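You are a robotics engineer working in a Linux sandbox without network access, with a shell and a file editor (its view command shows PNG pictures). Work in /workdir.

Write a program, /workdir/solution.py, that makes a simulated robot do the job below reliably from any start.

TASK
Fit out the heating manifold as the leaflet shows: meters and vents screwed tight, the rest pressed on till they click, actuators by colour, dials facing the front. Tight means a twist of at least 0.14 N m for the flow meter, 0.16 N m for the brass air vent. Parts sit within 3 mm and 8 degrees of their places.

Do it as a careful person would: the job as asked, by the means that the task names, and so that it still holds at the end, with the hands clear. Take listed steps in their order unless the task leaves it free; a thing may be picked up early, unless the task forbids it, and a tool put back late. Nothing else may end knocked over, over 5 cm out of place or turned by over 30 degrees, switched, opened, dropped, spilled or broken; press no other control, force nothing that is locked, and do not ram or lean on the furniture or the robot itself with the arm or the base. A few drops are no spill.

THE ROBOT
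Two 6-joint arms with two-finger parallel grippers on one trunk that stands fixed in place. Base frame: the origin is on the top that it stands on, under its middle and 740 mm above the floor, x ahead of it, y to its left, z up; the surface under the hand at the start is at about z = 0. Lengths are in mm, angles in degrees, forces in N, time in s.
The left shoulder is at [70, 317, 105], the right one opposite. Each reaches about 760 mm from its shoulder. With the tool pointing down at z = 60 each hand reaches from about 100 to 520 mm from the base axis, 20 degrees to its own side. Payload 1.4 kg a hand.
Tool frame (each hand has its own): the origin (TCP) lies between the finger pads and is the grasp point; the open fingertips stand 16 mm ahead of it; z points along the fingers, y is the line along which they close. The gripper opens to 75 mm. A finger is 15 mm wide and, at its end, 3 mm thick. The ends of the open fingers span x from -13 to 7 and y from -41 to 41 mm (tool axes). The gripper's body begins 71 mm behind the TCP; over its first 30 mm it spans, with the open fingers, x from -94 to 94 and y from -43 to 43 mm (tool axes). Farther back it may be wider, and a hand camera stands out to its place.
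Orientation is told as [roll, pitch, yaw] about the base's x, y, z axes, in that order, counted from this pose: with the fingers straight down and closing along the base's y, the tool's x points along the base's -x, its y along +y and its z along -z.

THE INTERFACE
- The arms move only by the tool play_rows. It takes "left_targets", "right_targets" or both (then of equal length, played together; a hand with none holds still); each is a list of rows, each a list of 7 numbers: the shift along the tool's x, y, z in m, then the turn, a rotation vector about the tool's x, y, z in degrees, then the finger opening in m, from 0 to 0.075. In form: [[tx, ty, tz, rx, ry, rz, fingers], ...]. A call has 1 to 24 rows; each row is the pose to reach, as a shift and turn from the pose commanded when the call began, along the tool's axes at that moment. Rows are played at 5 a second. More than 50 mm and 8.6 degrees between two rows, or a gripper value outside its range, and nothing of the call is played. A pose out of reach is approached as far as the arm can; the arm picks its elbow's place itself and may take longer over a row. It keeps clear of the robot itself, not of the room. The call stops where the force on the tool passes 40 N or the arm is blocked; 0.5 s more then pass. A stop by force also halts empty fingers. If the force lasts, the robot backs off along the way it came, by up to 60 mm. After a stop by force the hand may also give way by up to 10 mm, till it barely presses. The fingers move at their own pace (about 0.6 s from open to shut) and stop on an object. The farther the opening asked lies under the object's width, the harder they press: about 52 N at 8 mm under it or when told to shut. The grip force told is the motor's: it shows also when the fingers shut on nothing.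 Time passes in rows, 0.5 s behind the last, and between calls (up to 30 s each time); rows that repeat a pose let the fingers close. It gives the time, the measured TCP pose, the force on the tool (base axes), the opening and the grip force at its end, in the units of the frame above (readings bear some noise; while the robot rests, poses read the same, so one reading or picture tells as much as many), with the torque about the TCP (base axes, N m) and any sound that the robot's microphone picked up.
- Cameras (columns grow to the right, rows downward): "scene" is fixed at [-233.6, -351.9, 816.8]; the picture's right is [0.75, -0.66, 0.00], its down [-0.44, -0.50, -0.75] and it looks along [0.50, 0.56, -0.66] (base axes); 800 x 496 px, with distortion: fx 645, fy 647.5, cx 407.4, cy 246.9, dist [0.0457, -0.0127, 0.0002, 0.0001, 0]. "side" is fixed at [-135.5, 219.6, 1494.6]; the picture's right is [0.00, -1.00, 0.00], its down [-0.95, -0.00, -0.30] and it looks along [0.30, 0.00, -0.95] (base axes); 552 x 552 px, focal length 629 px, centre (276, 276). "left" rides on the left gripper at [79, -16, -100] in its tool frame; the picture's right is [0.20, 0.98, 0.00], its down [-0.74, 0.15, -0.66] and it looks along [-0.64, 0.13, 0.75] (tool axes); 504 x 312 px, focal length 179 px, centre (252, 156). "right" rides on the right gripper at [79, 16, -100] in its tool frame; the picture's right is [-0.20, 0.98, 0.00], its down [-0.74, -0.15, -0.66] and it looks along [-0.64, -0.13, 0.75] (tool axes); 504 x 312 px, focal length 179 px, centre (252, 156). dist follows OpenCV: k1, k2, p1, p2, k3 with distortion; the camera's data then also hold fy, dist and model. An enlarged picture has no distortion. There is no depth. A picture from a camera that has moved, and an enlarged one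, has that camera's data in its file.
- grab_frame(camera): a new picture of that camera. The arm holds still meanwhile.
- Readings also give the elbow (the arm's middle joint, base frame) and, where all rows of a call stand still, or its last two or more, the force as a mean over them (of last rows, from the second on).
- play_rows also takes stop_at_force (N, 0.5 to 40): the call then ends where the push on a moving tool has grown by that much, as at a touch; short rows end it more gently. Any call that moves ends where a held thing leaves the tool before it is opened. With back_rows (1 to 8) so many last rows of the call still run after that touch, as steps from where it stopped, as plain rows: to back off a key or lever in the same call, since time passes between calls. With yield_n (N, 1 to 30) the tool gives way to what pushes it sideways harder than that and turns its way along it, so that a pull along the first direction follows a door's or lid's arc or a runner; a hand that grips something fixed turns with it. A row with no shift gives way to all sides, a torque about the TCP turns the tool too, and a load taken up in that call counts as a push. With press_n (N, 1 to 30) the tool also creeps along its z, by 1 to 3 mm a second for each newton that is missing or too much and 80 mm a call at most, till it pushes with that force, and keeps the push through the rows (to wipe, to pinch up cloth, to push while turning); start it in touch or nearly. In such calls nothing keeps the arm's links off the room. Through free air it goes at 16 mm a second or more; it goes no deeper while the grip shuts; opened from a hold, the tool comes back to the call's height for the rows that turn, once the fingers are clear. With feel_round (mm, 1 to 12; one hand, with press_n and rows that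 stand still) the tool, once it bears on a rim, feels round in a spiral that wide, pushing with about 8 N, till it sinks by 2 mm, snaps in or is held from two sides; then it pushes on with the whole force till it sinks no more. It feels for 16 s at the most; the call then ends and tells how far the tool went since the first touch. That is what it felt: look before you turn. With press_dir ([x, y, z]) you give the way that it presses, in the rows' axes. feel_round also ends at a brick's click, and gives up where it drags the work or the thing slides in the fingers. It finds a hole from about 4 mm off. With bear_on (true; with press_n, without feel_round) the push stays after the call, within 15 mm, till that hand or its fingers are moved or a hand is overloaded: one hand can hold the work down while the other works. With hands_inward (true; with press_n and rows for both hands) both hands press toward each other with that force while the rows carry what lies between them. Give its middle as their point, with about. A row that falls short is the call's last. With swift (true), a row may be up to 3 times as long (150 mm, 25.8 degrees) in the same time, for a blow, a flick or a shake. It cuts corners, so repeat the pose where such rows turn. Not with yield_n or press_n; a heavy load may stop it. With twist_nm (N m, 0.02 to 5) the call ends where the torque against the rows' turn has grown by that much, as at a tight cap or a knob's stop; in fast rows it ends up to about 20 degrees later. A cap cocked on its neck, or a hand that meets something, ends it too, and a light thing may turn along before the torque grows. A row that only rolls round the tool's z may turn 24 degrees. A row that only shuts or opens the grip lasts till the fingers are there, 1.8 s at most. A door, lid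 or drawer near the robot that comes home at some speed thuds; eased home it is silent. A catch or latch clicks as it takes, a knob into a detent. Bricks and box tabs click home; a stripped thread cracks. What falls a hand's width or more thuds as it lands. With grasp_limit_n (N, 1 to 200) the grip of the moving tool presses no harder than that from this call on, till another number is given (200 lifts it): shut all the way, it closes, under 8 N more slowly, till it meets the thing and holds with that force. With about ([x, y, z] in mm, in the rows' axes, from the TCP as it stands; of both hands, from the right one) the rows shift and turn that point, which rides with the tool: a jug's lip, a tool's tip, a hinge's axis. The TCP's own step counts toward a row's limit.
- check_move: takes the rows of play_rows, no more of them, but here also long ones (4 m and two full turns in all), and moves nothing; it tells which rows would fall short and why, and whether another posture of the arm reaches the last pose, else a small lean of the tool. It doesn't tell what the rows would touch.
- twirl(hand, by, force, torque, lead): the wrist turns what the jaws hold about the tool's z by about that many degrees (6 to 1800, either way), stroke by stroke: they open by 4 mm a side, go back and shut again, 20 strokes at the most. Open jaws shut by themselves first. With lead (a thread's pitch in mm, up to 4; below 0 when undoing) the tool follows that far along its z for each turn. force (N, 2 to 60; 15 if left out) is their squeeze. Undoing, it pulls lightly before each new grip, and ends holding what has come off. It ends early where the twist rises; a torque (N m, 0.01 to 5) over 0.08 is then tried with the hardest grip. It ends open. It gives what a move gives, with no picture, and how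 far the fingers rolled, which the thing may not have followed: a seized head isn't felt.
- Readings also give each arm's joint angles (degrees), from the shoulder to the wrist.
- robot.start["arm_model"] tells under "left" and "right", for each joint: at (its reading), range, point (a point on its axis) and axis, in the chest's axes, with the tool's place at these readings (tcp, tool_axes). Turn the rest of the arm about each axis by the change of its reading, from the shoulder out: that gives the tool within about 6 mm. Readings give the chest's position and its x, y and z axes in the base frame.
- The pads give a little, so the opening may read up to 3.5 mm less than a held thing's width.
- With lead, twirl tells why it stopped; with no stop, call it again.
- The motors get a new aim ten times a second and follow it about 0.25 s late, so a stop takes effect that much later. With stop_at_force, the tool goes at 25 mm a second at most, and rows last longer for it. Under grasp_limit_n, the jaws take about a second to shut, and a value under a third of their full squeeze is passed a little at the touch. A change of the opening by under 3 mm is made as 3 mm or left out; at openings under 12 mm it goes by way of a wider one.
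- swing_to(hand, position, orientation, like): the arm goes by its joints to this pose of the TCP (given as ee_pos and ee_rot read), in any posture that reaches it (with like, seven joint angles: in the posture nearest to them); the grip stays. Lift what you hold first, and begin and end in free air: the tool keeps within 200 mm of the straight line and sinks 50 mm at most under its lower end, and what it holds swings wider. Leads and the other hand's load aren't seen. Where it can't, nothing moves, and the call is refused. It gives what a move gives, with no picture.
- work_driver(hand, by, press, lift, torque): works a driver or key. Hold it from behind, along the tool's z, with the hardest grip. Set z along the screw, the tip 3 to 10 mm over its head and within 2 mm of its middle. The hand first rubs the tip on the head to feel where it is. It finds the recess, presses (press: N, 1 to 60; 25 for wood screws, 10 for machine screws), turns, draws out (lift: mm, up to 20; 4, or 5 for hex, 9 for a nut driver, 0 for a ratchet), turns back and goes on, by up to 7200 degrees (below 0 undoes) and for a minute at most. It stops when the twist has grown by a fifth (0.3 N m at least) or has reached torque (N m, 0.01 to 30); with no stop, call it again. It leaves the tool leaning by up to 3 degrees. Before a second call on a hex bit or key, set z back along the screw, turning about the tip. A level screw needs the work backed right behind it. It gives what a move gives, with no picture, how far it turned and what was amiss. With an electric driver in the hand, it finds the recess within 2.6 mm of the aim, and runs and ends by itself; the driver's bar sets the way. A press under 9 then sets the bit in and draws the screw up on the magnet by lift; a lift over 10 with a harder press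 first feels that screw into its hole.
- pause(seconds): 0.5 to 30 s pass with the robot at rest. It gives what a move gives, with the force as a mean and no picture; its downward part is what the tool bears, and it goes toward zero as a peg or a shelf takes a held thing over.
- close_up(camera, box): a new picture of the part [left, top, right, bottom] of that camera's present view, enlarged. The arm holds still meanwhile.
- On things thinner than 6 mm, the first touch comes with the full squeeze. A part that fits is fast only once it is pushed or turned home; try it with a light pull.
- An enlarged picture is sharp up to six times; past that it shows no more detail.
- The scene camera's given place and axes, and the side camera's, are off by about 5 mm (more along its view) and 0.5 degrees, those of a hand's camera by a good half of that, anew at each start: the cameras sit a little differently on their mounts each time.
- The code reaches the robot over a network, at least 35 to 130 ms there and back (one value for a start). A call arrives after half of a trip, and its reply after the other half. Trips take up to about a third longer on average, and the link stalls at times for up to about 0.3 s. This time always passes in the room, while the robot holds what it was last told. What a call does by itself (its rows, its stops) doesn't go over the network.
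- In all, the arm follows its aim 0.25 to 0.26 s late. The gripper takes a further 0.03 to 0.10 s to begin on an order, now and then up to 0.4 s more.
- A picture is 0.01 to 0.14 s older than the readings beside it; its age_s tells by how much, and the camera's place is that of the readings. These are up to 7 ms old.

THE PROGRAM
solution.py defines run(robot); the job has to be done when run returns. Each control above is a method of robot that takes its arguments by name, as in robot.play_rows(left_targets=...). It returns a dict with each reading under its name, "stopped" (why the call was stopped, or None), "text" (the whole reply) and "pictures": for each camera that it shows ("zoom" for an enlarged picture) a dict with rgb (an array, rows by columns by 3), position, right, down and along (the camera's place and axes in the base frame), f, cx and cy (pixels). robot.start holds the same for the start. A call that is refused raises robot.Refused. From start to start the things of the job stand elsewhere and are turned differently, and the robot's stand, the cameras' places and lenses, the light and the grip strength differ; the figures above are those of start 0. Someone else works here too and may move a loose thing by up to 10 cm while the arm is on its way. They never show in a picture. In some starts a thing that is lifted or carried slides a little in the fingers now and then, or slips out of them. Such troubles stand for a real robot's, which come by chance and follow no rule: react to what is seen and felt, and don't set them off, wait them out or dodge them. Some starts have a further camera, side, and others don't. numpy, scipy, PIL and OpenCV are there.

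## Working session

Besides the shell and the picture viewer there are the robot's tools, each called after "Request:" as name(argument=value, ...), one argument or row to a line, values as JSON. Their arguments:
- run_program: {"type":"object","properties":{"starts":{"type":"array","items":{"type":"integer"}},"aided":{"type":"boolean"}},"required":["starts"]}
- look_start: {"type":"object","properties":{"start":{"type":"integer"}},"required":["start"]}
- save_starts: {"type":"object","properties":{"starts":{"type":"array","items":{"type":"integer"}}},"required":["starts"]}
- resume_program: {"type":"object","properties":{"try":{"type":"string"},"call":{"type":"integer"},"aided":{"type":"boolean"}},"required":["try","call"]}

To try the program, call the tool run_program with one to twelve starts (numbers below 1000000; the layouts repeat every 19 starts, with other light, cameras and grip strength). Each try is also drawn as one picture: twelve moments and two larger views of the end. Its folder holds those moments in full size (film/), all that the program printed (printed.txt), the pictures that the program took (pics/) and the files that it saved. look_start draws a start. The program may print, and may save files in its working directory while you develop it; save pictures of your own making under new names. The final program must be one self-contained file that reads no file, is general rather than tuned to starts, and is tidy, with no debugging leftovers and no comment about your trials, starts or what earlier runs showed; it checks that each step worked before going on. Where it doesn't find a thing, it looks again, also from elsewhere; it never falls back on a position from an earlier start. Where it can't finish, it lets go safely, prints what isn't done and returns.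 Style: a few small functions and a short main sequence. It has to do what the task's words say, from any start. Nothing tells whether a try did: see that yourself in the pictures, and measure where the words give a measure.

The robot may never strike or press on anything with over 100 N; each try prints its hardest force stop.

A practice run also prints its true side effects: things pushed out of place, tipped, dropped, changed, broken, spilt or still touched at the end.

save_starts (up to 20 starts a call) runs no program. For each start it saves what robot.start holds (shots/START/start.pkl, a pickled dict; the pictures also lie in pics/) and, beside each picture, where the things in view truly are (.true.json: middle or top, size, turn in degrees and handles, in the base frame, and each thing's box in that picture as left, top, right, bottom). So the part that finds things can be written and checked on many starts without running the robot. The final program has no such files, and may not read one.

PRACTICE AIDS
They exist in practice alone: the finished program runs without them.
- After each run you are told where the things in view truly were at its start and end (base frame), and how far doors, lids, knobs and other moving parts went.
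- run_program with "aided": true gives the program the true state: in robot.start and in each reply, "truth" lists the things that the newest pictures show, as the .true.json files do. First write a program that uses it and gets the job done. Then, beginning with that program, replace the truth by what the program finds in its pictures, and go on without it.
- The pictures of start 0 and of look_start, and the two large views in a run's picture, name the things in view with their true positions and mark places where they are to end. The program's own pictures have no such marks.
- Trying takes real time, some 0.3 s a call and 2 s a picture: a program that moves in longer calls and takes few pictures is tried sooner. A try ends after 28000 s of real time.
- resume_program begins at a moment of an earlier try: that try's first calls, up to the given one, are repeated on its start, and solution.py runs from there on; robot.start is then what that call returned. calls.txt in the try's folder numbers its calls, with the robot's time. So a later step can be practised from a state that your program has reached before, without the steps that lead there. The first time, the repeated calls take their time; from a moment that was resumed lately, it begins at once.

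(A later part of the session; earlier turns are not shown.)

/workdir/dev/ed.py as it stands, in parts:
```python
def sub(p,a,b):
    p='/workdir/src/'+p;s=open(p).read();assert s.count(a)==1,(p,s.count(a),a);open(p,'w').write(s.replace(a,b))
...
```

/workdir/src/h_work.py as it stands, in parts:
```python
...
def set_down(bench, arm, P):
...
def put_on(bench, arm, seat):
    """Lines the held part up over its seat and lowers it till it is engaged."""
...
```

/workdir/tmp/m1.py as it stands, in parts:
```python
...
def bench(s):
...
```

```bash
cd /workdir; ls; ls src; wc -l src/*; cat dev/cfg.py; cat dev/x3.py; cat dev/fix.py
```

```text
dev
old
pics
runs
shots
solution.py
src
start0
tmp
__pycache__
a_geo.py
b_shape.py
c_sight.py
d_arm.py
e_bench.py
f_find.py
g_plan.py
h_work.py
      0 src/__pycache__
     71 src/a_geo.py
    213 src/b_shape.py
    193 src/c_sight.py
    254 src/d_arm.py
    219 src/e_bench.py
    271 src/f_find.py
    186 src/g_plan.py
    598 src/h_work.py
   2005 total
steps=range(18);halt=True
"""whole job, or part of it; dev/cfg.py tells what"""
import sys,pickle,time,glob,os,traceback
sys.path[:0]=['/workdir/src','/workdir/dev']
from h_work import *
import h_work,dbg
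from dbg import Spy
def run(robot):
    cfg={};exec(open('/workdir/dev/cfg.py').read(),cfg)
    t0=time.process_time();todo=cfg.get('steps',range(18))
    if robot.start['time']>0:
        f=min(cfg['states'],key=lambda f:abs(pickle.load(open(f,'rb')).time-robot.start['time']))
        import fix;b=fix.update(pickle.load(open(f,"rb")));b.robot=Spy(robot,int(os.path.basename(f)[:4]))
        for a in b.arms: a.robot=b.robot
        todo=[k for k in todo if k>=b.step]
    else:
        b=Bench(Spy(robot));b.step=0;survey(b);keep('survey',b,True);todo=cfg.get('only',todo)
    S=seats(b);out=[]
    if 'exp' in cfg:
        cfg.update({k:v for k,v in globals().items() if k not in cfg});cfg['exp'](b,S);keep('end',b);return
    if cfg.get('drop'):
        STATE['rng']=np.random.default_rng(int(abs(sum(robot.start['left_ee_pos']))*100)+cfg.get('seed',0));travel=Bench.travel
        def carry(self,arm,goal):
            STATE['carrying']=arm.held and arm.grasp.width
            try: travel(self,arm,goal)
            finally: STATE['carrying']=None
        Bench.travel=carry
    for k in todo:
        b.step=k;c=STATE['calls'];STATE['armed']=cfg.get('drop')
        ok=install(b,*S[k]);out.append(f"{k}{'' if ok else ' FAILED'}")
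        if not ok and cfg.get('halt',True): break
    b.step+=1;keep('end',b)
    clear_hands(b)
    L=open('log.txt').read().split('\n')
    print('steps',len(out),[o for o in out if 'F' in o],'calls',STATE['calls'],'MB',__import__('resource').getrusage(0).ru_maxrss//1024,'cpu',round(time.process_time()-t0),[l.replace('!! SETBACK ','').replace(' actuator','').strip()[:34] for l in L if 'SETBACK' in l and 'injected' not in l][:9])
"""brings an old pickled state up to date"""
from h_work import *
def update(b):
    b.__dict__.setdefault('tried',b.__dict__.get('bad_poses',[]));b.__dict__.setdefault('sounds',[])
    for p in b.parts:
        n=Part(p.kind,p.colour);p.solids,p.points,p.balls,p.lifted_solids,p.bulk=n.solids,n.points,n.balls,n.lifted_solids,n.bulk
    for a in b.arms:
        for k in ('taken_at','grasp'): a.__dict__.setdefault(k,None)
        a.__dict__.pop('clicked',None);a.sounds=b.sounds
    return bwc: src/__pycache__: Is a directory
```

```bash
cd /workdir; cat src/g_plan.py
```

```text
from f_find import *
# ---------------------------------------------------------------- planning

EASY, BACK = 6, 40
THREADED = ("meter", "vent")
# How far above its seat a part meets each edge that it has to pass.
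EDGES = dict(meter=[7.5], vent=[7.5], collar=[73, 37.5], actuator=[12.4], handle=[10], dial=[24.3])


class Grasp:
    """A way to hold a part: the tool's pose in the part's frame, the width there, and how much it is avoided."""

    def __init__(self, tool, width, cost=0):
        self.tool, self.width, self.cost = tool, width, cost
        self.steep, self.by_wall = tool[2, 2] < -0.93, width < 8


def across(width, height, ahead, pitches, turn=np.eye(4), cost=0):
    """Grasps of the point at a height on a part's axis, which lies so far ahead of the TCP."""
    return [Grasp(shift(z=height) @ turn @ ry(-pitch) @ DOWN @ shift(z=-ahead), width, cost) for pitch in pitches]


STEEP, FLAT = (0, 8, -15, 15, -30, 30, 45), (60, 75, 90, 110, 130, -50, -70, -90, -110, -130)
GRASPS = dict(
    meter=across(19, 57, 0, STEEP) + across(19, 48, 8, FLAT),
    vent=across(34, 44, 0, STEEP) + across(32, 33, 3, FLAT),
    collar=across(33, 11, 9, STEEP) + across(33, 11, 4, FLAT) + across(33, 17, 11, (*STEEP, 51), cost=3)
    + [grasp for side, lean in product((-1, 1), (0, 14, 28))
       for grasp in across(5, 22, 8, (0, 12, -12), shift(1.5, 13.6 * side) @ rx(-lean * side), cost=2 + lean / 20)],
    actuator=across(42, 40, 0, STEEP) + across(42, 40, 5, FLAT) + across(42, 42, 10, STEEP, cost=3)
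    + across(42, 17, 5, (110, 130, -110, -130), cost=2)
    + [grasp for side, ahead in product((90, -90), (2, 11))
       for grasp in across(52, 26, ahead, (0, 7), rx(side), cost=2 + ahead / 5)],
    handle=across(18, 10, 8, STEEP) + across(60, 15, 10, (68, *FLAT), rz(90))
    + across(16, 8, 10, STEEP, rx(90)) + across(16, 8, 10, STEEP, rx(90) @ rz(180)),
    dial=across(14, 55, 0, STEEP, rz(90)) + across(40, 51, 6, STEEP)
    + [grasp for angle in (0, -25, 25, -50, 50, 130, 155, 180, 205, 230)
       for grasp in across(40, 51, 11.5, FLAT[:5], rx(angle), cost=abs(angle) > 0)])


def spins(part):
    """The turns about its axis that leave a part the same."""
    return rz(np.arange(0, 360, 180 if part.kind in ("handle", "dial") else 15))


def lift_of(part, T):
    """How far a part has to rise straight up to get clear; 0 on the table, which it leaves along the tool."""
    return EDGES[part.kind][0] + 25 if T[2, 3] > 75 else 25 * racked(T)


def way_eases(bench, arm, part, T, openings, ways):
    """The least gap (mm) or joint reserve (degrees) at tool poses and on the ways (poses, openings) from them."""
    reach, things = reserve(arm.joints(T)), bench.obstacles(arm, part)
    ease = np.where(T[..., 2, 2] < 0.1, np.minimum(reach + 1, 12), -99)
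    for way, openings in [(T, openings), *ways]:
        for opening in np.unique(openings):
            k = (ease > -3) & (openings == opening)
            q = arm.reaching(way[k])
            room, q = reserve(q) + 6, np.nan_to_num(q)
            ease[k] = np.min([ease[k], room, clearance(things, arm.balls(q, opening), 12), arm.self_gaps(q, opening) - 5], 0)
    k = ease > -3
    blind = clearance(things, balls_at(T[k], SIGHT_LINE * (1, arm.side, 1, 1)), 1) < 0
    ease[k] = np.minimum(ease[k], np.where(blind, 3.5, 12))
    for old in bench.tried:
        ease = ease - 3 * (norm(((T - old) * (2, 2, 2, 0.04)).reshape(*T.shape[:-2], 16), axis=-1) < 1.4)
    return np.where(ease > -3, np.minimum(ease, 8 + ease / 10) + np.minimum(reach, 30) / 30, -99)


def eases(bench, arm, part, poses, grasps, lifted=True):
    """How freely an arm takes or leaves a part, by pose, grasp and spin."""
    T = np.asarray(poses)[:, None, None] @ spins(part) @ np.array([grasp.tool for grasp in grasps])[:, None]
    widths, costs = np.array([(grasp.width, grasp.cost) for grasp in grasps]).T[..., None]
    lift = lift_of(part, poses[0])
    openings = opening_for(widths, poses[0])
    ways = [(T @ shift(z=-k * max(BACK, lift - 15)), openings) for k in (0.5, 1)]
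    ways += [(shift(z=k * lift) @ T, widths) for k in (0.4, 0.7, 1) if lift and lifted]
    return way_eases(bench, arm, part, T, openings, ways) - costs - T[..., 2, 2]


def opening_for(width, T):
    return np.minimum(width + (10 if T[2, 3] > 75 else 14), 75)


def roomy_opening(bench, arm, part, grasp, T):
    """The opening that leaves the fingers as much room round a part as they have beside them."""
    q, things = arm.reaching(T @ shift(z=np.array([0, -12, -24]))), bench.obstacles(arm, part)
    openings = np.minimum(opening_for(grasp.width, part.T) + np.array([0, 4, 8, 12]) * (not grasp.by_wall), 75)
    rooms = [min((opening - grasp.width) / 2, clearance(things, balls_at(arm.tool(q), finger_balls(opening))).min() + 1)
             for opening in openings]
    return openings[np.argmax(rooms)]


def pick_ease(bench, part, T):
    return max(eases(bench, arm, part, [T], GRASPS[part.kind]).max() for arm in bench.arms)


def free_poses(bench, part):
    """Poses at free places of the table in which a part can be left for a while."""
    points = cells(bench, 15, 8).reshape(-1, 3)
    room = clearance(bench.visible(part) + bench.walls + bench.placed(STAND), np.insert(points, 3, 0, axis=1)[:, None], 110)
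    room = np.where((room > 45) & (points[:, 0] > 110), room, -1e3)
    for old in bench.tried:
        room[norm(points - old[:3, 3], axis=1) < 70] -= 60
    left, right = (norm(points - arm.foot[:3, 3], axis=1) for arm in bench.arms)
    poses = []
    for off in (abs(left - 400), abs(right - 400), abs(left - 290), abs(right - 290), *[np.maximum(left, right)] * 2):
        place = points[(room - 0.4 * off).argmax()]
        room = np.where(norm(points - place, axis=1) < 100, -1e3, room)
        poses += [shift(*place[:2]) @ rz(yaw) @ rest for rest in rests(part)[:1 + (part.kind in ("collar", "actuator"))]
                  for yaw in ([0] if all_round(part, rest) else range(0, 360, 30))]
    return np.array(poses)


def route(bench, part, seat, grasps, takes):
    """The first move on a part's easiest way to its seat: ease, arm, grasp and the part's next pose.

    `takes` tells how easily each arm gets each grasp now. Where no grasp serves at both ends, the part
    is left on the table and taken anew, twice at the most.
    """
    every = grasps + [grasp for grasp in GRASPS[part.kind] if grasp not in grasps]
    goals = seat @ rz(np.arange(0, 180, 15)) if part.kind == "dial" else seat[None]
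    puts = np.array([eases(bench, arm, part, goals, every) for arm in bench.arms])
    if part.kind in THREADED:
        puts = np.min([np.roll(puts, k, -1) for k in range(4)], 0)
    puts -= np.array([1.5 * (not grasp.steep) + 99 * grasp.by_wall for grasp in every])[:, None]
    onward = puts
    if np.minimum(takes, onward.max((1, 3))[:, :len(grasps)]).max() < EASY:
        spots = free_poses(bench, part)
        stays = np.array([eases(bench, arm, part, spots, every) for arm in bench.arms])
        worth = puts.max((1, 3))
        for _ in range(2):
            spot_worth = np.minimum(stays.max(3), worth[:, None]).max((0, 2)) - 2
            relays = np.minimum(stays, spot_worth[:, None, None]) + stays / 100
            worth = np.maximum(worth, relays.max((1, 3)))
        goals, onward = np.r_[goals, spots], np.concatenate([onward, relays], 1)
    onward, takes = onward[:, :, :len(grasps)], takes[:, None, :, None]
    total = np.minimum(takes, onward) + (takes + onward) / 20
    arm, goal, grasp, spin = np.unravel_index(total.argmax(), total.shape)
    return total.max(), bench.arms[arm], grasps[grasp], goals[goal] @ spins(part)[spin]


def plan_pick(bench, part, seat):
    """The ease of a part's way to its seat, and the arm, the grasp and the tool's pose for its first pick."""
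    grasps = GRASPS[part.kind]
    takes = np.array([eases(bench, arm, part, [part.T], grasps)[0] for arm in bench.arms])
    ease, arm, grasp, _ = route(bench, part, seat, grasps, takes.max(2))
    spin = takes[bench.arms.index(arm), grasps.index(grasp)].argmax()
    return ease, arm, grasp, part.T @ spins(part)[spin] @ grasp.tool


def shove_starts(bench, part, way):
    """Where shut fingers can begin to shove a part one way: just behind it or, less surely, set on its top.

    Gives arms, tool poses, their eases, how much they are avoided, and how far the fingers go before the part follows.
    """
    azimuth, lean, roll = grid(range(0, 360, 30), range(0, 73, 12), range(0, 360, 30))
    turns = rz(azimuth) @ ry(-lean) @ rz(roll - azimuth) @ DOWN @ shift(z=-16)
    middle, balls = apply(part.T, part.bulk), balls_at(part.T, part.balls)
    ahead, aside = apply(inv(shift(*middle) @ rz(heading(way))), balls[:, :3])[:, :2].T
    behind = middle + way * ((ahead - balls[:, 3])[abs(aside) < balls[:, 3] + 8].min() - 13)
    top = min(part.corners()[:, 2].max(), (balls[:, 2] + balls[:, 3])[np.hypot(ahead, aside) < 20].max())
    for place, z, cost, slack in ((behind, 0.28 * top, 0, 9), (middle, top, 7, 0)):
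        T = shift(*place[:2], z) @ turns
        T = T[clearance([part], balls_at(T, finger_balls(0))) > 3] if slack else T
        for arm in bench.arms if len(T) else ():
            yield arm, T, way_eases(bench, arm, part, T, 0, [(T @ shift(z=-BACK), 0)]), cost, slack


def plan_shove(bench, part):
    """How shut fingers shove a hemmed-in part into the open: ease, arm, the tool's pose and its shift."""
    things, options, best = bench.visible(part) + bench.walls + bench.placed(STAND), [], (-99, None, None, None)
    for direction, length in product(range(0, 360, 20), (35, 65, 105)):
        way = apply(rz(direction), (1, 0, 0))
        path = shift(*np.outer(way * length, np.linspace(0, 1, 8)))
        gaps = clearance(things, balls_at(path @ part.T, part.balls), 8)
        if gaps.min() > min(gaps[0], 3) - 2 and gaps[-1] >= 8:
            after = pick_ease(bench, part, path[-1] @ part.T) - 1
            room = clearance(things, np.array([[(*apply(path[-1], part.centre())[:2], 70, 0)]]), 80)[0]
            options.append((after, after / 10 + gaps.mean() / 4 + room / 15 - length / 70 - 6, way, length))
    for after, bonus, way, length in sorted(options, key=lambda option: -option[0] - option[1]):
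        for arm, T, ease, cost, slack in shove_starts(bench, part, way) if after + bonus > best[0] else ():
            k, path = np.argsort(-ease + T[:, 2, 2])[:60], shift(*np.outer(way * (length + slack), (1, 0.8, 0.55, 0.3)))
            ease = np.minimum(ease[k], way_eases(bench, arm, part, path[0] @ T[k], 0, [(S @ T[k], 0) for S in path[1:]]))
            ease = ease - 2 * (1 + T[k, 2, 2])
            best = max(best, (min(ease.max(), after) + bonus - cost, arm, T[k[ease.argmax()]], path[0]), key=lambda b: b[0])
    return best
```

```bash
cd /workdir; cat src/h_work.py
```

```text
from g_plan import *
# ---------------------------------------------------------------- looking closely


def about(point, T):
    """The motion T as made about a point."""
    return shift(*point) @ T @ shift(*-point)


def any_pose(arm, part, starts, offsets, spread, things=()):
    """Like refine, for a part in close pictures, from poses that differ widely; each is tried at some offsets."""
    whole, trial, tries = arm.look(), Thing(part.lifted_solids if part is arm.held else part.solids), []
    for trial.T in starts:
        scores = rate_poses(whole, trial, offsets @ trial.T, 2, whole.gripper, 3)
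        tries.append((scores.max(), offsets[scores.argmax()] @ trial.T))
    tries = [part.T] + [T for _, T in sorted(tries, key=lambda t: -t[0])[:400] if has_room(part, T, things)][:30]
    view, others, fits = arm.zoom(apply(np.array(tries), part.points).reshape(-1, 3)), [*things, *whole.gripper], []
    for trial.T in tries:
        trial.T, support = refine([view], trial, [5, 4, 3, 2, 1.5, 1, 0.7], spread, others)
        fits.append((support * len(outline(trial, view.T[:3, 3], 2, others)[0]) ** 0.5, trial.T, support))
    snap("any " + part.name, view, [Thing(trial.solids, max(fits, key=lambda fit: fit[0])[1])], others)  # DBG
    return max(fits, key=lambda fit: fit[0])[1:]


def tumbled(part):
    """A part turned in all ways, with the middle of its bulk at the origin."""
    return pose(Rotation.random(2500 if part.kind == "dial" else 400, random_state=0).as_matrix()) @ shift(*-part.bulk)


def loose_fits(bench, arm, part, whole):
    """Fits of a loose part to close pictures, with the support that each has to spare: first as it was,
    then in any of its rests, then leaning in any way."""
    things, seen = bench.visible(part), Thing(part.solids, part.T)
    others = [*things, *whole.gripper]
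    turn = 0 if all_round(part, part.T) else 20
    x, y, yaw = grid(range(-12, 13, 2), range(-12, 13, 2), range(-turn, turn + 1, 5))
    poses = shift(x, y) @ about(apply(part.T, part.bulk), rz(yaw)) @ part.T
    seen.T = poses[(rate_poses(whole, seen, poses, 2, others, 3) - np.hypot(x, y) / 400).argmax()]
    view = arm.zoom(seen.corners())
    T, support = refine([view], seen, [4, 3, 2, 1, 0.7], [4, 4, 2.5, 0.3, 0.3, 8], others)
    snap("inspect " + part.name, view, [Thing(part.solids, T)], others)  # DBG
    fits_any_turn = part.kind == "dial" and abs(T[2, 0]) > 0.9
    yield T, support - (0.3 if racked(T) else 0.65 if fits_any_turn else 0.4)
    resting = np.concatenate([rz(np.arange(0, 360, 6)) @ T @ shift(*-part.bulk) for T in RESTS[part.kind]])
    place, offsets = apply(part.T, part.bulk), shift(*grid(*[np.arange(-38.5, 39, 3.5)] * 2))
    for turns, tilt in () if racked(part.T) else ((resting, 0.3), (tumbled(part), 12)):
        heights = -apply(turns, part.points)[..., 2].min(1)
        x, y = (place + np.outer(heights - place[2], unit(whole.T[:3, 3] - place)))[:, :2].T
        T, support = any_pose(arm, part, shift(x, y, heights) @ turns, offsets, [4, 4, 3, tilt, tilt, 12], things)
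        yield T, support - 0.5


def coloured_like(bench, view, part, T):
    """Of the loose parts of a part's kind, the one whose colour a view shows at a pose."""
    twins = [twin for twin in bench.parts if twin.kind == part.kind and not twin.seated]
    others = [thing for thing in bench.visible(part) if thing not in twins or norm(thing.T[:3, 3] - T[:3, 3]) > 30]
    gains = [colour_evidence(view, Thing(part_solids(twin.kind, twin.colour), T), others)[0] + 25 * (twin is part)
             for twin in twins]
    log("  colours", *[f"{t.colour}{'*' * (t is part)} {g:.0f}" for t, g in zip(twins, gains)]) if part.colour else 0  # DBG
    return twins[np.argmax(gains)]


def inspect(bench, arm, part):
    """Fits a loose part's pose to close pictures, and tells whether it has hardly changed.

    If they don't show the part, it is lost; once it is found again, a poorer fit will do.
    """
    whole, likeness = arm.look(), []
    for T, spare in loose_fits(bench, arm, part, whole):
        likeness.append(np.divide(*colour_evidence(whole, Thing(part.solids, T), bench.visible(part))))
        moved, turned = norm(apply(T, part.middle) - part.centre()), norm(to_twist(T @ inv(part.T))[3:])
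        log("  inspect", part.name, spare, likeness[-1], apply(T, part.middle) - part.centre(), to_twist(T @ inv(part.T))[3:])  # DBG
        if spare + 0.1 * part.doubted > 0 and (likeness[-1] > 0 or racked(T) or spare > 0.15 and moved < 20):
            twin = coloured_like(bench, whole, part, T)
            twin.T, twin.doubted = T, False
            if twin is not part:
                break
            return moved < 9 and turned < 13
        if len(likeness) == 2 and max(likeness) < 0:
            break
    raise Lost(f"the {part.name} is not where it was")


def see_held(arm):
    """Fits the held part's pose in the fingers to close pictures."""
    part, tool = arm.held, arm.tool()
    others, whole = [arm.gripper()], arm.look()
    x, z, pitch = grid(range(-8, 9, 2), range(-8, 13, 2), range(-28, 29, 4))
    poses = tool @ shift(x, 0, z) @ about(np.array([0, 0, 6.0]), ry(pitch)) @ arm.hold
    rates = rate_poses(whole, Thing(part.lifted_solids, part.T), poses, 1.5, others, 3)
    rates -= np.sqrt(x ** 2 + z ** 2 + pitch ** 2 / 4) / 120
    guesses = np.array([part.T, poses[np.where(pitch == 0, rates, -9).argmax()], poses[rates.argmax()]])
    view = arm.zoom(apply(guesses, part.points).reshape(-1, 3))
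    fits = [refine([view], Thing(part.lifted_solids, T), [3, 2, 1, 0.7], [2, 1.5, 2, 1.5, 4, 1.5], others, tool)
            for T in guesses]
    T, support = max(fits, key=lambda fit: fit[1] - angle_between(fit[0][:3, 2], part.T[:3, 2]) / 100)
    log("  held", support, to_twist(inv(tool) @ T @ inv(arm.hold)), "of", *[f[1] for f in fits], pitch[rates.argmax()])  # DBG
    snap("held " + part.name, view, [Thing(part.lifted_solids, T)], others)  # DBG
    if support > 0.35:
        part.T, arm.hold = T, inv(tool) @ T
    elif not arm.grasp.by_wall:
        x, z = grid(*[range(-12, 13, 3)] * 2)
        starts = shift(*apply(part.T, part.bulk)) @ tumbled(part)
        T, support = any_pose(arm, part, starts, tool @ shift(x, 0, z) @ inv(tool), [4, 4, 4, 12, 12, 12])
        log("  held anyhow", support, to_twist(inv(tool) @ T @ inv(arm.hold)))  # DBG
        if support > 0.6:
            part.T, arm.hold = T, inv(tool) @ T
            raise Setback(f"the {part.name} has turned in the fingers")


def see_seat(bench, arm, seat):
    """Corrects the arm's place by close pictures of the manifold round a seat."""
    views = [arm.zoom(seat[:3, 3] + box((-50, 0, 50), (-70, 0, 70), (-15, 25)), 0), arm.look()]
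    others = [arm.gripper(), *(part for part in bench.parts if part.seated or part is arm.held)]
    T, support = refine(views, bench.manifold, [5, 3, 2, 1, 0.7], [4, 4, 4, 0.4, 0.4, 0.4], others)
    log("  seat", support, apply(T @ inv(bench.manifold.T), seat[:3, 3]) - seat[:3, 3])  # DBG
    snap("seat", views[0], [Thing(bench.manifold.solids, T)], others)  # DBG
    if support < 0.4:
        raise Setback("the manifold is not seen well")
    arm.local = bench.manifold.T @ inv(T) @ arm.local
    arm.take(arm.reply)


def look_at(bench, part, sides=(UP,)):
    """Takes a hand camera to where it sees a part closely from one of some sides; gives that arm."""
    point, choices = apply(part.T, part.bulk), []
    for arm in bench.arms:
        pool = bench.lookouts(arm)
        eyes, distance = arm.camera(pool)[:, :3, 3], in_sight(arm, pool, point + box(*[(-20, 20)] * 3)).mean(1)
        _, free = cast(bench.visible(part) + bench.placed(POSTS), point, eyes)
        worth = np.exp(12 * (unit(eyes - point) @ unit(np.array(sides)).T).max(1)) / np.maximum(distance, 150)
        worth[free <= distance] *= 0.1
        choices.append((worth.max(), arm, pool[worth.argmax()]))
    worth, arm, q = max(choices, key=lambda choice: choice[0])
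    if not worth:
        raise Setback(f"the {part.name} can't be seen")
    bench.travel(arm, q)
    return arm


def see_stem(bench, dial):
    """Looks from the side at a dial that leans on something, as it hides its stem from above."""
    arm = look_at(bench, dial, [0.8 * UP + side * dial.T[:3, 0] for side in (1, -1)])
    roll, pitch = grid(range(-30, 31, 3), (-8, 0, 8))
    starts = dial.T @ about(dial.bulk, rx(roll) @ ry(pitch))
    T, support = any_pose(arm, dial, starts, shift(*grid(*[range(-9, 10, 3)] * 2)), [4, 4, 3, 8, 8, 8], bench.visible(dial))
    log("  stem", support, to_twist(shift(*-dial.bulk) @ inv(dial.T) @ T @ shift(*dial.bulk)), "lean", angle_between(T[:3, 2], UP))  # DBG
    if support > 0.45:
        dial.T = T


def search(bench, part, near):
    """Looks for a part and its neighbours round a place, then all over the bench, and inspects what is like it."""
    for arm in bench.arms:
        arm.grip(75)
    x, y = np.mgrid[-160:161:20, -160:161:20]
    views, part.T, part.doubted = [], None, False
    for points, most, count in ((np.dstack([x + near[0], y + near[1], 0 * x + 10]), 4, 2), (cells(bench, 10, 12), 14, 8)):
        tour(bench, points, views, most, 1)
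        locate_anew(bench, views, points)
        part.T = None
        found = sightings(bench, views, cache(partial(top_view, bench, views)), part, 4 + count)
        for _, part.T in sorted(found, key=lambda entry: -entry[0])[:count]:
            log("  maybe", part.name, part.centre().round(), _)  # DBG
            with suppress(Setback):
                inspect(bench, look_at(bench, part), part)
                part.doubted = True
                return
        part.T = None


# ---------------------------------------------------------------- moving the parts


class Lost(Setback):
    """The part in work is not where it was thought to be."""


def close_on(arm, part, grasp, T):
    """Brings the open fingers round a part along the tool, and grips it."""
    back = max(BACK, lift_of(part, part.T) - 15)
    arm.way_out = T @ shift(z=-back)
    arm.settle(T @ shift(z=12 - back), arm.way_out, 1.2)
    arm.line(T, 4)
    log("   at", to_twist(inv(T) @ arm.tool()))  # DBG
    if (inv(T) @ arm.tool())[2, 3] < -9:
        raise (Setback if part.seated else Lost)("the fingers are held up")
    arm.grip(0)
    log("  grip", arm.width, "for", grasp.width, arm.reply[arm.name + "_grasp_force"])  # DBG
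    if not -6 < arm.width - grasp.width < 3:
        raise (Setback if part.seated and arm.width > 5 else Lost)(f"the fingers missed the {part.name}")
    arm.held, arm.hold, arm.grasp, arm.taken_at = part, inv(T) @ part.T, grasp, T


def release(arm):
    """Lets go of the held part where it is and takes the fingers away."""
    part, arm.held = arm.held, None
    T = arm.tool()
    arm.grip(opening_for(arm.grasp.width, part.T))
    arm.way_out = T @ shift(z=-max(BACK, lift_of(part, part.T) - 15))
    arm.withdraw()


def pick(bench, part, arm, grasp, T):
    tool = inv(part.T) @ T
    bench.tried.append(T)
    arm.grip(roomy_opening(bench, arm, part, grasp, T))
    bench.travel(arm, arm.reaching(T @ shift(z=-BACK - 5)))
    if not inspect(bench, arm, part):
        return bench.tried.pop()
    T, lift = part.T @ tool, lift_of(part, part.T)
    close_on(arm, part, grasp, T)
    arm.way_out = shift(z=lift) @ T if lift else arm.way_out
    arm.withdraw()


def shove(bench, part, arm, T, move):
    """Shoves a part over the table with the shut fingers, which press a little if they are set on its top."""
    bench.tried.append(T)
    arm.grip(0, 10)
    bench.travel(arm, arm.reaching(T @ shift(z=-BACK)))
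    before, on_top = part.centre(), apply(T, (0, 0, 16))[2] > part.centre()[2]
    if not inspect(bench, arm, part):
        return bench.tried.pop()
    T = shift(*(part.centre() - before)) @ T
    arm.way_out = T @ shift(z=-BACK)
    arm.settle(T @ shift(z=-8), T @ shift(z=-22), 1.5)
    arm.line(T, 3)
    pressing = dict(press_n=4, press_dir=(-T[2, :3]).tolist()) if on_top else {}
    arm.play([arm.aim] * (1 + 9 * on_top), **pressing)
    start = apply(arm.tool(), arm.point())
    log("  set on", start - apply(T, arm.point()), arm.reply[arm.name + "_ft_force"], arm.reply["text"][:300] if on_top else "")  # DBG
    for beyond in (0, 15, 30):
        arm.line(shift(*beyond * unit(move[:2, 3])) @ move @ T, 4.5, **pressing)
        gone = apply(arm.tool(), arm.point()) - start
        log("  dragged", gone, "for", move[:3, 3], "z", arm.tool()[2, 3] - T[2, 3], "top" if on_top else "push", arm.reply[arm.name + "_ft_force"])  # DBG
        if norm(gone[:2] - move[:2, 3]) < 13:
            break
    part.T, arm.lead = shift(*0.85 * gone[:2]) @ part.T, np.zeros(6)
    arm.rest() if on_top else arm.play([arm.q])
    arm.way_out = shift(z=8) @ arm.tool() @ shift(z=-BACK)
    arm.withdraw()
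    inspect(bench, arm, part)


def set_down(bench, arm, P):
    part, T = arm.held, P @ inv(arm.hold)
    bench.tried.append(T)
    bench.travel(arm, arm.reaching(T @ shift(z=-BACK)))
    see_held(arm)
    T = P @ inv(arm.hold)
    arm.way_out = T @ shift(z=-BACK)
    arm.settle(shift(z=10) @ T, shift(z=22) @ T, 2)
    arm.line(shift(z=-2.5) @ T, 3)
    log("  down", to_twist(inv(P) @ part.T))  # DBG
    if height(part, P) > 9:
        raise Setback(f"something lies under the {part.name}")
    bench.tried.pop()
    part.T = shift(*(part.T - P)[:2, 3]) @ P
    release(arm)


def put_back(bench, arm):
    """Leaves the held part where it was taken."""
    T = shift(z=3) @ arm.taken_at
    above = shift(z=25) @ T if racked(T @ arm.hold) else T @ shift(z=-BACK)
    bench.travel(arm, arm.reaching(above))
    arm.settle(between(above, T, 10)[0], above, 2)
    arm.line(T, 3)
    arm.held.T = arm.taken_at @ inv(arm.grasp.tool)
    release(arm)


def height(part, seat):
    return part.T[2, 3] - seat[2, 3]


def on_axis(part, seat, rise=0):
    """The pose of a part at a height over its seat, with the turn that it has."""
    return shift(z=rise) @ seat @ rz(heading((inv(seat) @ part.T)[:3, 0]))


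def press(arm, seat, forces):
    """Presses the held part down with each force in turn for as long as it sinks, till it clicks."""
    part, lead = arm.held, arm.lead
    T = on_axis(part, seat) @ inv(arm.hold)
    for force in forces:
        before = np.inf
        while not arm.clicked() and -8 < height(part, seat) < before - 3:
            before, arm.lead = height(part, seat), lead + arm.strain(force)
            arm.line(shift(z=before - 5) @ T, 3)
            log("   push", force, (part.T - seat)[:3, 3], arm.reply[arm.name + "_ft_force"])  # DBG
    arm.lead = lead
    arm.line(shift(z=height(part, seat)) @ T, 4)


def put_on(bench, arm, seat):
    """Lines the held part up over its seat and lowers it till it is engaged."""
    part, edges = arm.held, EDGES[arm.held.kind]

    def above(rise):
        return shift(z=rise) @ seat @ inv(arm.hold)

    bench.tried.append(above(0))
    bench.travel(arm, arm.reaching(above(lift_of(part, seat)), arm.point()))
    for nudge in (0, -2.2, 2.2, -4.4, 4.4):
        arm.way_out = above(lift_of(part, seat))
        arm.settle(above(edges[0] + 10), above(edges[0] + 22), 8)
        arm.lead = arm.aim - arm.q
        see_seat(bench, arm, seat)
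        see_held(arm)
        aside = shift(*nudge * unit((arm.camera() - seat)[:3, 3])[:2])
        for edge in edges:
            arm.settle(aside @ above(edge + 4), aside @ above(edge + 16), 0.6)
            arm.line(aside @ above(edge - 10), 3)
            log("  lowered", (part.T - seat)[:3, 3], "tilt", angle_between(part.T[:3, 2], UP), arm.reply[arm.name + "_ft_force"])  # DBG
            if height(part, seat) > edge - 4:
                break
        if part.kind in THREADED:
            part.seated = thread_caught(bench, arm, seat)
        else:
            press(arm, seat, (0, 4, 7))
            log("  rests", (part.T - seat)[:3, 3])  # DBG
            part.seated = arm.clicked() or -4 < height(part, seat) < edges[-1] - 3.2
        if part.seated:
            return bench.tried.clear()
        arm.withdraw()
    raise Setback(f"the {part.name} does not go on")


# ---------------------------------------------------------------- fastening

TIGHT, TURNING_GRIP = 0.22, dict(meter=44, vent=25)


def free_arc(bench, arm, seat):
    """How far the hand can turn the held part on its seat, either way from where it is."""
    grasp = Grasp(inv(arm.hold), arm.grasp.width)
    free = eases(bench, arm, arm.held, [on_axis(arm.held, seat)], [grasp], lifted=False)[0, 0]
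    free = free > min(3, free[0] - 1)
    return [15 * sign * np.argmin(np.r_[free[::sign][sign > 0:][:12], False]) for sign in (1, -1)]


def swivel(arm, seat, T, start, end, **options):
    """Takes the tool along an arc about a seat's axis; the angles count from the pose T."""
    angles = np.linspace(start, end, int(abs(end - start) / 7) + 2)[1:]
    return arm.follow(about(seat[:3, 3], rz(angles)) @ T, **options)


def thread_caught(bench, arm, seat):
    """Gives a lowered part its first turn, and tries it with a light pull."""
    part = arm.held
    swivel(arm, seat, arm.tool(arm.aim - arm.lead), 0, max(free_arc(bench, arm, seat)[1], -120))
    T, before = on_axis(part, seat, EDGES[part.kind][0]) @ inv(arm.hold), height(part, seat)
    log("  turned", (part.T - seat)[:3, 3], arm.reply[arm.name + "_wrist_torque"])  # DBG
    arm.way_out = shift(z=25) @ T
    arm.line(shift(z=14) @ T, 3)
    caught = height(part, seat) - before < 3.5
    log("  pulled", height(part, seat) - before, arm.reply[arm.name + "_ft_force"])  # DBG
    if caught:
        arm.line(T, 4)
    return caught


def regrasp(bench, part):
    """Grips a part that is on its seat from above."""
    grasps = [grasp for grasp in GRASPS[part.kind] if grasp.steep and not grasp.cost]
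    ease = np.array([eases(bench, arm, part, [part.T], grasps, lifted=False)[0] for arm in bench.arms])
    k, g, spin = np.unravel_index(ease.argmax(), ease.shape)
    take_seated(bench, bench.arms[k], part, grasps[g], part.T @ spins(part)[spin] @ grasps[g].tool)
    return bench.arms[k]


def take_seated(bench, arm, part, grasp, T):
    bench.tried.append(T)
    arm.grip(roomy_opening(bench, arm, part, grasp, T))
    bench.travel(arm, arm.reaching(T @ shift(z=-max(BACK, lift_of(part, part.T) - 15))))
    see_seat(bench, arm, part.T)
    close_on(arm, part, grasp, T)
    bench.tried.pop()


def tighten(bench, arm, seat):
    """Screws the held part down, stroke by stroke, till two strokes running end at the twist that makes it tight."""
    part, angle, stops = arm.held, 0, 0
    start, end = free_arc(bench, arm, seat)
    start, end = min(start, max(end, -60) + 135), max(end, min(start, 60) - 135)
    T = on_axis(part, seat, 4) @ inv(arm.hold)
    log("  arc", start, end)  # DBG
    for _ in range(2400 // max(start - end, 30)):
        arm.held = None
        arm.grip(arm.grasp.width + 10)
        swivel(arm, seat, T, angle, start)
        log("   back", to_twist(inv(about(seat[:3, 3], rz(start)) @ T) @ arm.tool()))  # DBG
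        arm.grip(0, TURNING_GRIP[part.kind])
        if arm.width < arm.grasp.width - 6:
            raise Lost(f"the {part.name} has left its port")
        arm.held = part
        stops = stops + 1 if swivel(arm, seat, T, start, end, twist_nm=TIGHT) else 0
        angle = heading((arm.tool() @ inv(T))[:3, 0])
        log("   stroke", _, stops, angle, arm.width, arm.reply[arm.name + "_wrist_torque"], arm.reply[arm.name + "_ft_force"])  # DBG
        if stops == 2:
            return
    raise Setback(f"the {part.name} does not get tight")


def turn_dial(bench, part, seat):
    """Turns a dial in its socket till it is as the seat has it; gives the arm that holds it then."""
    grasps = [grasp for grasp in GRASPS["dial"] if grasp.tool[2, 2] < -0.7 and not grasp.cost]
    by_faces = np.array([[grasp.width < 20] for grasp in grasps])
    for attempt in range(4):
        yaw, tries = heading((inv(seat) @ part.T)[:3, 0]), []
        for arm, end in product(bench.arms, (-yaw, 360 * np.sign(yaw) - yaw)):
            angles = np.linspace(0, end, 25)
            ease = np.minimum.accumulate(eases(bench, arm, part, part.T @ rz(angles), grasps, lifted=False))
            worth = np.minimum(ease, 5) * 100 + ease * 3 + 30 * by_faces - abs(end - angles)[:, None, None] - abs(end) / 20
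            worth[-1] += 40 + 100 * attempt
            k, g, spin = np.unravel_index(worth.argmax(), worth.shape)
            tries.append((worth.max(), arm, grasps[g], spins(part)[spin], angles[k], k == 24))
        _, arm, grasp, spin, angle, arrived = max(tries, key=lambda t: t[0])
        log("  turn dial", yaw, angle, _, GRASPS["dial"].index(grasp))  # DBG
        T = part.T @ spin @ grasp.tool
        take_seated(bench, arm, part, grasp, T)
        swivel(arm, seat, T, 0, angle, twist_nm=0.3)
        log("  turned", to_twist(inv(seat) @ part.T))  # DBG
        if arrived:
            return arm
        leave_seated(arm, seat)
    raise Setback("the dial can't be turned to the front")


def leave_seated(arm, seat):
    part = arm.held
    part.T = on_axis(part, seat, np.clip(height(part, seat), 0, 8))
    release(arm)


def fasten(bench, part, seat):
    """Screws or presses home a part that is on its seat."""
    arm = next((arm for arm in bench.arms if arm.held), None)
    if arm and (part.kind == "dial" or not (arm.grasp.steep or arm.clicked())):
        arm = leave_seated(arm, seat)
    arm = arm or (turn_dial(bench, part, seat) if part.kind == "dial" else regrasp(bench, part))
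    if part.kind in THREADED:
        tighten(bench, arm, seat)
    else:
        press(arm, seat, (10, 17, 23, 28, 32))
    leave_seated(arm, seat)
    if part.kind == "dial" and not faces_front(bench, part, seat):
        raise Setback("the dial does not face the front")
    if stands_high(bench, arm, part, seat) if part.kind in THREADED else not arm.clicked():
        raise Setback(f"the {part.name} is not home")
    part.T, part.fitted = on_axis(part, seat), True


def stands_high(bench, arm, part, seat):
    """Whether a close picture shows a part well above its seat."""
    see_seat(bench, arm, seat)
    part.T = on_axis(part, seat)
    view, others = arm.zoom(part.corners()), [*bench.visible(part), arm.gripper()]
    T, support = refine([view], part, [4, 3, 2, 1, 0.7], [0.7, 0.7, 4, 1, 1, 6], others)
    log("  check", part.name, support, to_twist(inv(seat) @ T))  # DBG
    snap("check " + part.name, view, [Thing(part.solids, T)], others)  # DBG
    return support > 0.55 and T[2, 3] - seat[2, 3] > 3.5


def faces_front(bench, dial, seat):
    """Looks at a dial in its socket from the front, and tells whether its printed side is turned straight there."""
    arm = look_at(bench, dial, [2 * UP - seat[:3, 0]])
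    see_seat(bench, arm, seat)
    view, others, level = arm.zoom(dial.corners(), 16), [bench.manifold, arm.gripper()], shift(z=height(dial, seat)) @ seat
    T, _ = max((refine([view], Thing(dial.solids, level @ rz(yaw)), [4, 3, 2, 1, 0.7], [1, 1, 4, 1, 1, 15], others)
                for yaw in range(-80, 81, 20)), key=lambda fit: fit[1])
    y, z = np.mgrid[-12:12:0.4, 39:63:0.4]
    grey = sample(view.smooth, view.project(apply(T, np.dstack([0 * y - 7, y, z])))).mean(-1)
    printed, yaw = np.mean(grey < 0.8 * cv2.GaussianBlur(grey, (0, 0), 4)) > 0.015, heading((inv(seat) @ T)[:3, 0])
    log("  check dial", _, to_twist(inv(seat) @ T), "thought", heading((inv(seat) @ dial.T)[:3, 0]), "print", 100 * np.mean(grey < 0.8 * cv2.GaussianBlur(grey, (0, 0), 4)), "eye", apply(inv(seat), arm.camera()[:3, 3]).round() - (0, 0, 51))  # DBG
    snap("check dial", view, [Thing(dial.solids, T)], others)  # DBG
    dial.T = level @ rz(yaw + 180 * (abs(yaw) < 25 and not printed))
    return printed and abs(yaw) < 4.5


# ---------------------------------------------------------------- the job


def seats(bench):
    """What goes where, in the leaflet's order."""
    front, rear = (bench.manifold.T @ bar for bar in BARS)
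    return ([("meter", front @ shift(0, y, 86)) for y in PORTS]
            + [("collar", front @ shift(0, y, 83.2)) for y in PORTS]
            + [("vent", bar @ shift(0, VENT_Y, 86)) for bar in (front, rear)]
            + [(f"{colour} actuator", rear @ shift(0, y, 88.6)) for y, colour in zip(PORTS, bench.zones)]
            + [(f"{colour} handle", bar @ shift(0, VALVE_Y, 90.7) @ rz(90))
               for colour, bar in (("blue", rear), ("red", front))]
            + [("dial", bar @ shift(0, DIAL_Y, 84.5)) for bar in (rear, front)])


def fetch(bench, part, seat):
    """Picks a part up, or first shoves it into the open."""
    if part.kind == "dial" and part.T[2, 2] > 0.7:
        see_stem(bench, part)
    ease, *plan = plan_pick(bench, part, seat)
    log(" pick", part.name, part.centre(), ease, plan[0].name, GRASPS[part.kind].index(plan[1]))  # DBG
    if ease < max(4 - 0.6 * len(bench.tried), -1) and not lift_of(part, part.T):
        shove_ease, *shove_plan = plan_shove(bench, part)
        log(" drag", shove_ease)  # DBG
        if shove_ease > (-20 if ease < -1 else ease + 1):
            return shove(bench, part, *shove_plan)
    if ease < -1:
        raise Lost(f"the {part.name} is out of reach")
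    pick(bench, part, *plan)


def deliver(bench, arm, seat):
    """Takes the held part to its seat, or to a place where it can be gripped better."""
    see_held(arm)
    takes = np.array([[20 if other is arm else -99] for other in bench.arms])
    ease, _, _, P = route(bench, arm.held, seat, [Grasp(inv(arm.hold), arm.grasp.width)], takes)
    log(" deliver", ease, P[:3, 3])  # DBG
    if ease < -2:
        put_back(bench, arm)
        raise Setback("the part sits badly in the fingers")
    (put_on if P[2, 3] > 75 else set_down)(bench, arm, P)


def recover(bench, part, seat, trouble):
    """Frees the hands after a setback, and looks for the part if it is lost."""
    lost = isinstance(trouble, Lost)
    for arm in bench.arms:
        with suppress(Setback):
            if arm.held and (arm.width < arm.grasp.width - 6 or "left the tool" in str(trouble)):
                arm.held, lost = None, True
            if arm.held and part.seated:
                leave_seated(arm, seat)
            if not arm.held and arm.way_out is not None and arm.opening < 1 < arm.width:
                arm.grip(min(arm.width + 12, 75))
            arm.withdraw()
    if lost:
        part.seated = False
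        log("  lost at", None if part.T is None else part.centre().round())  # DBG
        with suppress(Setback):
            search(bench, part, seat[:3, 3] if part.T is None else part.centre())


def install(bench, name, seat):
    """Gets one part onto its seat and fast; tells whether that worked."""
    spare = [part for part in bench.parts if part.name == name and not part.fitted]
    part, setbacks = max(spare, key=lambda part: -99 if part.T is None else pick_ease(bench, part, part.T)), 0
    part = next((p for p in spare if p.seated or any(a.held is p for a in bench.arms)), part)  # DBG
    log("==", name)  # DBG
    bench.sounds.clear()
    for _ in range(30):
        holder = next((arm for arm in bench.arms if arm.held), None)
        keep(name, bench)  # DBG
        try:
            if part.T is None:
                raise Lost(f"the {name} has not been seen")
            elif part.seated:
                fasten(bench, part, seat)
                return True
            elif holder:
                deliver(bench, holder, seat)
            else:
                fetch(bench, part, seat)
        except Setback as trouble:
            log("!! SETBACK", trouble)  # DBG
            recover(bench, part, seat, trouble)
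            setbacks += 1
            if setbacks > 10 or STATE.get('armed') is not None and setbacks > 4:  # DBG
                break  # DBG
            if setbacks > 10:
                break
    return False


def clear_hands(bench):
    """Leaves the hands empty and out of the way."""
    for arm in bench.arms:
        with suppress(Setback):
            if arm.held:
                put_back(bench, arm)
    for arm in bench.arms:
        with suppress(Setback):
            bench.park(arm)


def run(robot):
    bench = Bench(robot)
    try:
        survey(bench)
    except Setback as trouble:
        print(f"Nothing is fitted: {trouble}.")
        return
    todo = seats(bench)
    while todo and install(bench, *todo[0]):
        del todo[0]
    clear_hands(bench)
    print(f"Not fitted: {', '.join(name for name, _ in todo)}." if todo else "All parts are fitted.")
```

```bash
cd /workdir; grep -n "tried" src/e_bench.py; sed -n 1,40p src/e_bench.py; cat dev/ed.py | head -20
```

```text
23:    """All that is known of the workplace. `tried` holds tool poses that have not got the part in work onto its seat."""
31:        self.walls, self.unexplored, self.views, self.tried = [], [], [], []
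from d_arm import *
# ---------------------------------------------------------------- the bench

RNG = np.random.default_rng(0)
KIT = ([("meter", None)] * 4 + [("collar", None)] * 4 + [("vent", None)] * 2 + [("actuator", c) for c in ZONES]
       + [("handle", "red"), ("handle", "blue")] + [("dial", None)] * 2)
LANDMARKS = box((0, 90), (-160, -40, 80, 220), (50, 120))


class Part(Thing):
    """A part of the kit. Its pose is None while its place is unknown."""

    def __init__(self, kind, colour):
        super().__init__(part_solids(kind, colour))
        self.kind, self.colour, self.balls = kind, colour, filling(self.solids)
        self.lifted_solids = part_solids(kind, colour, lifted=True)
        self.bulk = np.array([0, 0, dict(dial=51, handle=8).get(kind, self.middle[2])])
        self.seated = self.fitted = self.doubted = False
        self.name = f"{colour} {kind}" if colour else kind


class Bench:
    """All that is known of the workplace. `tried` holds tool poses that have not got the part in work onto its seat."""

    def __init__(self, robot):
        self.robot, self.sounds = robot, []
        self.arms = [Arm(robot, name, self.sounds) for name in ("left", "right")]
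        self.manifold, self.parts = Thing(bar_solids(0) + bar_solids(1)), [Part(*entry) for entry in KIT]
        self.table = block((-200, 900), (-1200, 1200), (-60, -5))
        self.leaflet, self.rack = Thing(LEAFLET), Thing(RACK)
        self.walls, self.unexplored, self.views, self.tried = [], [], [], []

    def visible(self, *but):
        return [t for t in (self.manifold, self.leaflet, self.rack, *self.parts) if t.T is not None and t not in but]

    def placed(self, things):
        """Parts of the robot's stand as they lie among the other things, whose places are tied to the manifold's."""
        offset = shift(*np.mean([arm.error[:2] for arm in self.arms], axis=0))
        return [Thing(thing.solids, offset @ thing.T) for thing in things]

def sub(p,a,b):
    p='/workdir/src/'+p;s=open(p).read();assert s.count(a)==1,(p,s.count(a),a);open(p,'w').write(s.replace(a,b))
def func(p,name,text,indent=''):
    """replace a whole function or method"""
    import re
    p='/workdir/src/'+p;L=open(p).read().split('\n')
    i=next(k for k,l in enumerate(L) if l.startswith(indent+'def '+name+'('))
    j=next((k for k in range(i+1,len(L)) if L[k].strip() and len(L[k])-len(L[k].lstrip())<=len(indent)),len(L))
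    while not L[j-1].strip(): j-=1
    new=text.strip('\n').split('\n') if text else []
    if not text:
        while j<len(L) and not L[j].strip(): j+=1
    open(p,'w').write('\n'.join(L[:i]+new+L[j:]))
```

```bash
cd /workdir; cat > tmp/e1.py <<'E'
import sys;sys.path[:0]=['dev']
from ed import *
sub('e_bench.py','''    """All that is known of the workplace. `tried` holds tool poses that have not got the part in work onto its seat."""
''','''    """All that is known of the workplace.

    `tried` holds the tool poses, `spent` the arms with their grasps, that have not got the part in work onto its seat.
    """
''')
sub('e_bench.py',"self.walls, self.unexplored, self.views, self.tried = [], [], [], []","self.walls, self.unexplored, self.views, self.tried, self.spent = [], [], [], [], []")
sub('g_plan.py',"""    puts -= np.array([1.5 * (not grasp.steep) + 99 * grasp.by_wall for grasp in every])[:, None]
""","""    puts -= np.array([[1.5 * (not grasp.steep) + 99 * grasp.by_wall + 1.5 * bench.spent.count((arm, grasp))
                       for grasp in every] for arm in bench.arms])[:, None, :, None]
""")
sub('h_work.py',"""    (put_on if P[2, 3] > 75 else set_down)(bench, arm, P)
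""","""    if P[2, 3] > 75:
        return put_on(bench, arm, P)
    bench.spent.append((arm, arm.grasp))
    set_down(bench, arm, P)
""")
sub('h_work.py',"""    bench.sounds.clear()
    for _ in range(30):""","""    bench.sounds.clear()
    bench.spent.clear()
    for _ in range(30):""")
E
python tmp/e1.py; sed -i "s/;b.__dict__.setdefault('sounds',\[\])/;b.__dict__.setdefault('sounds',[]);b.__dict__.setdefault('spent',[])/" dev/fix.py; grep -n spent dev/fix.py
echo "steps=[6];halt=True;states=['/workdir/runs/080_start246/states/0591_collar.pkl']" > dev/cfg.py; cat solution.py; du -sh runs; df -h . | tail -1
```

```text
4:    b.__dict__.setdefault('tried',b.__dict__.get('bad_poses',[]));b.__dict__.setdefault('sounds',[]);b.__dict__.setdefault('spent',[])
import sys;sys.path[:0]=['/workdir/dev']
from x3 import run
28G	runs
/dev/vda        252G   29G   53G  36% /
```

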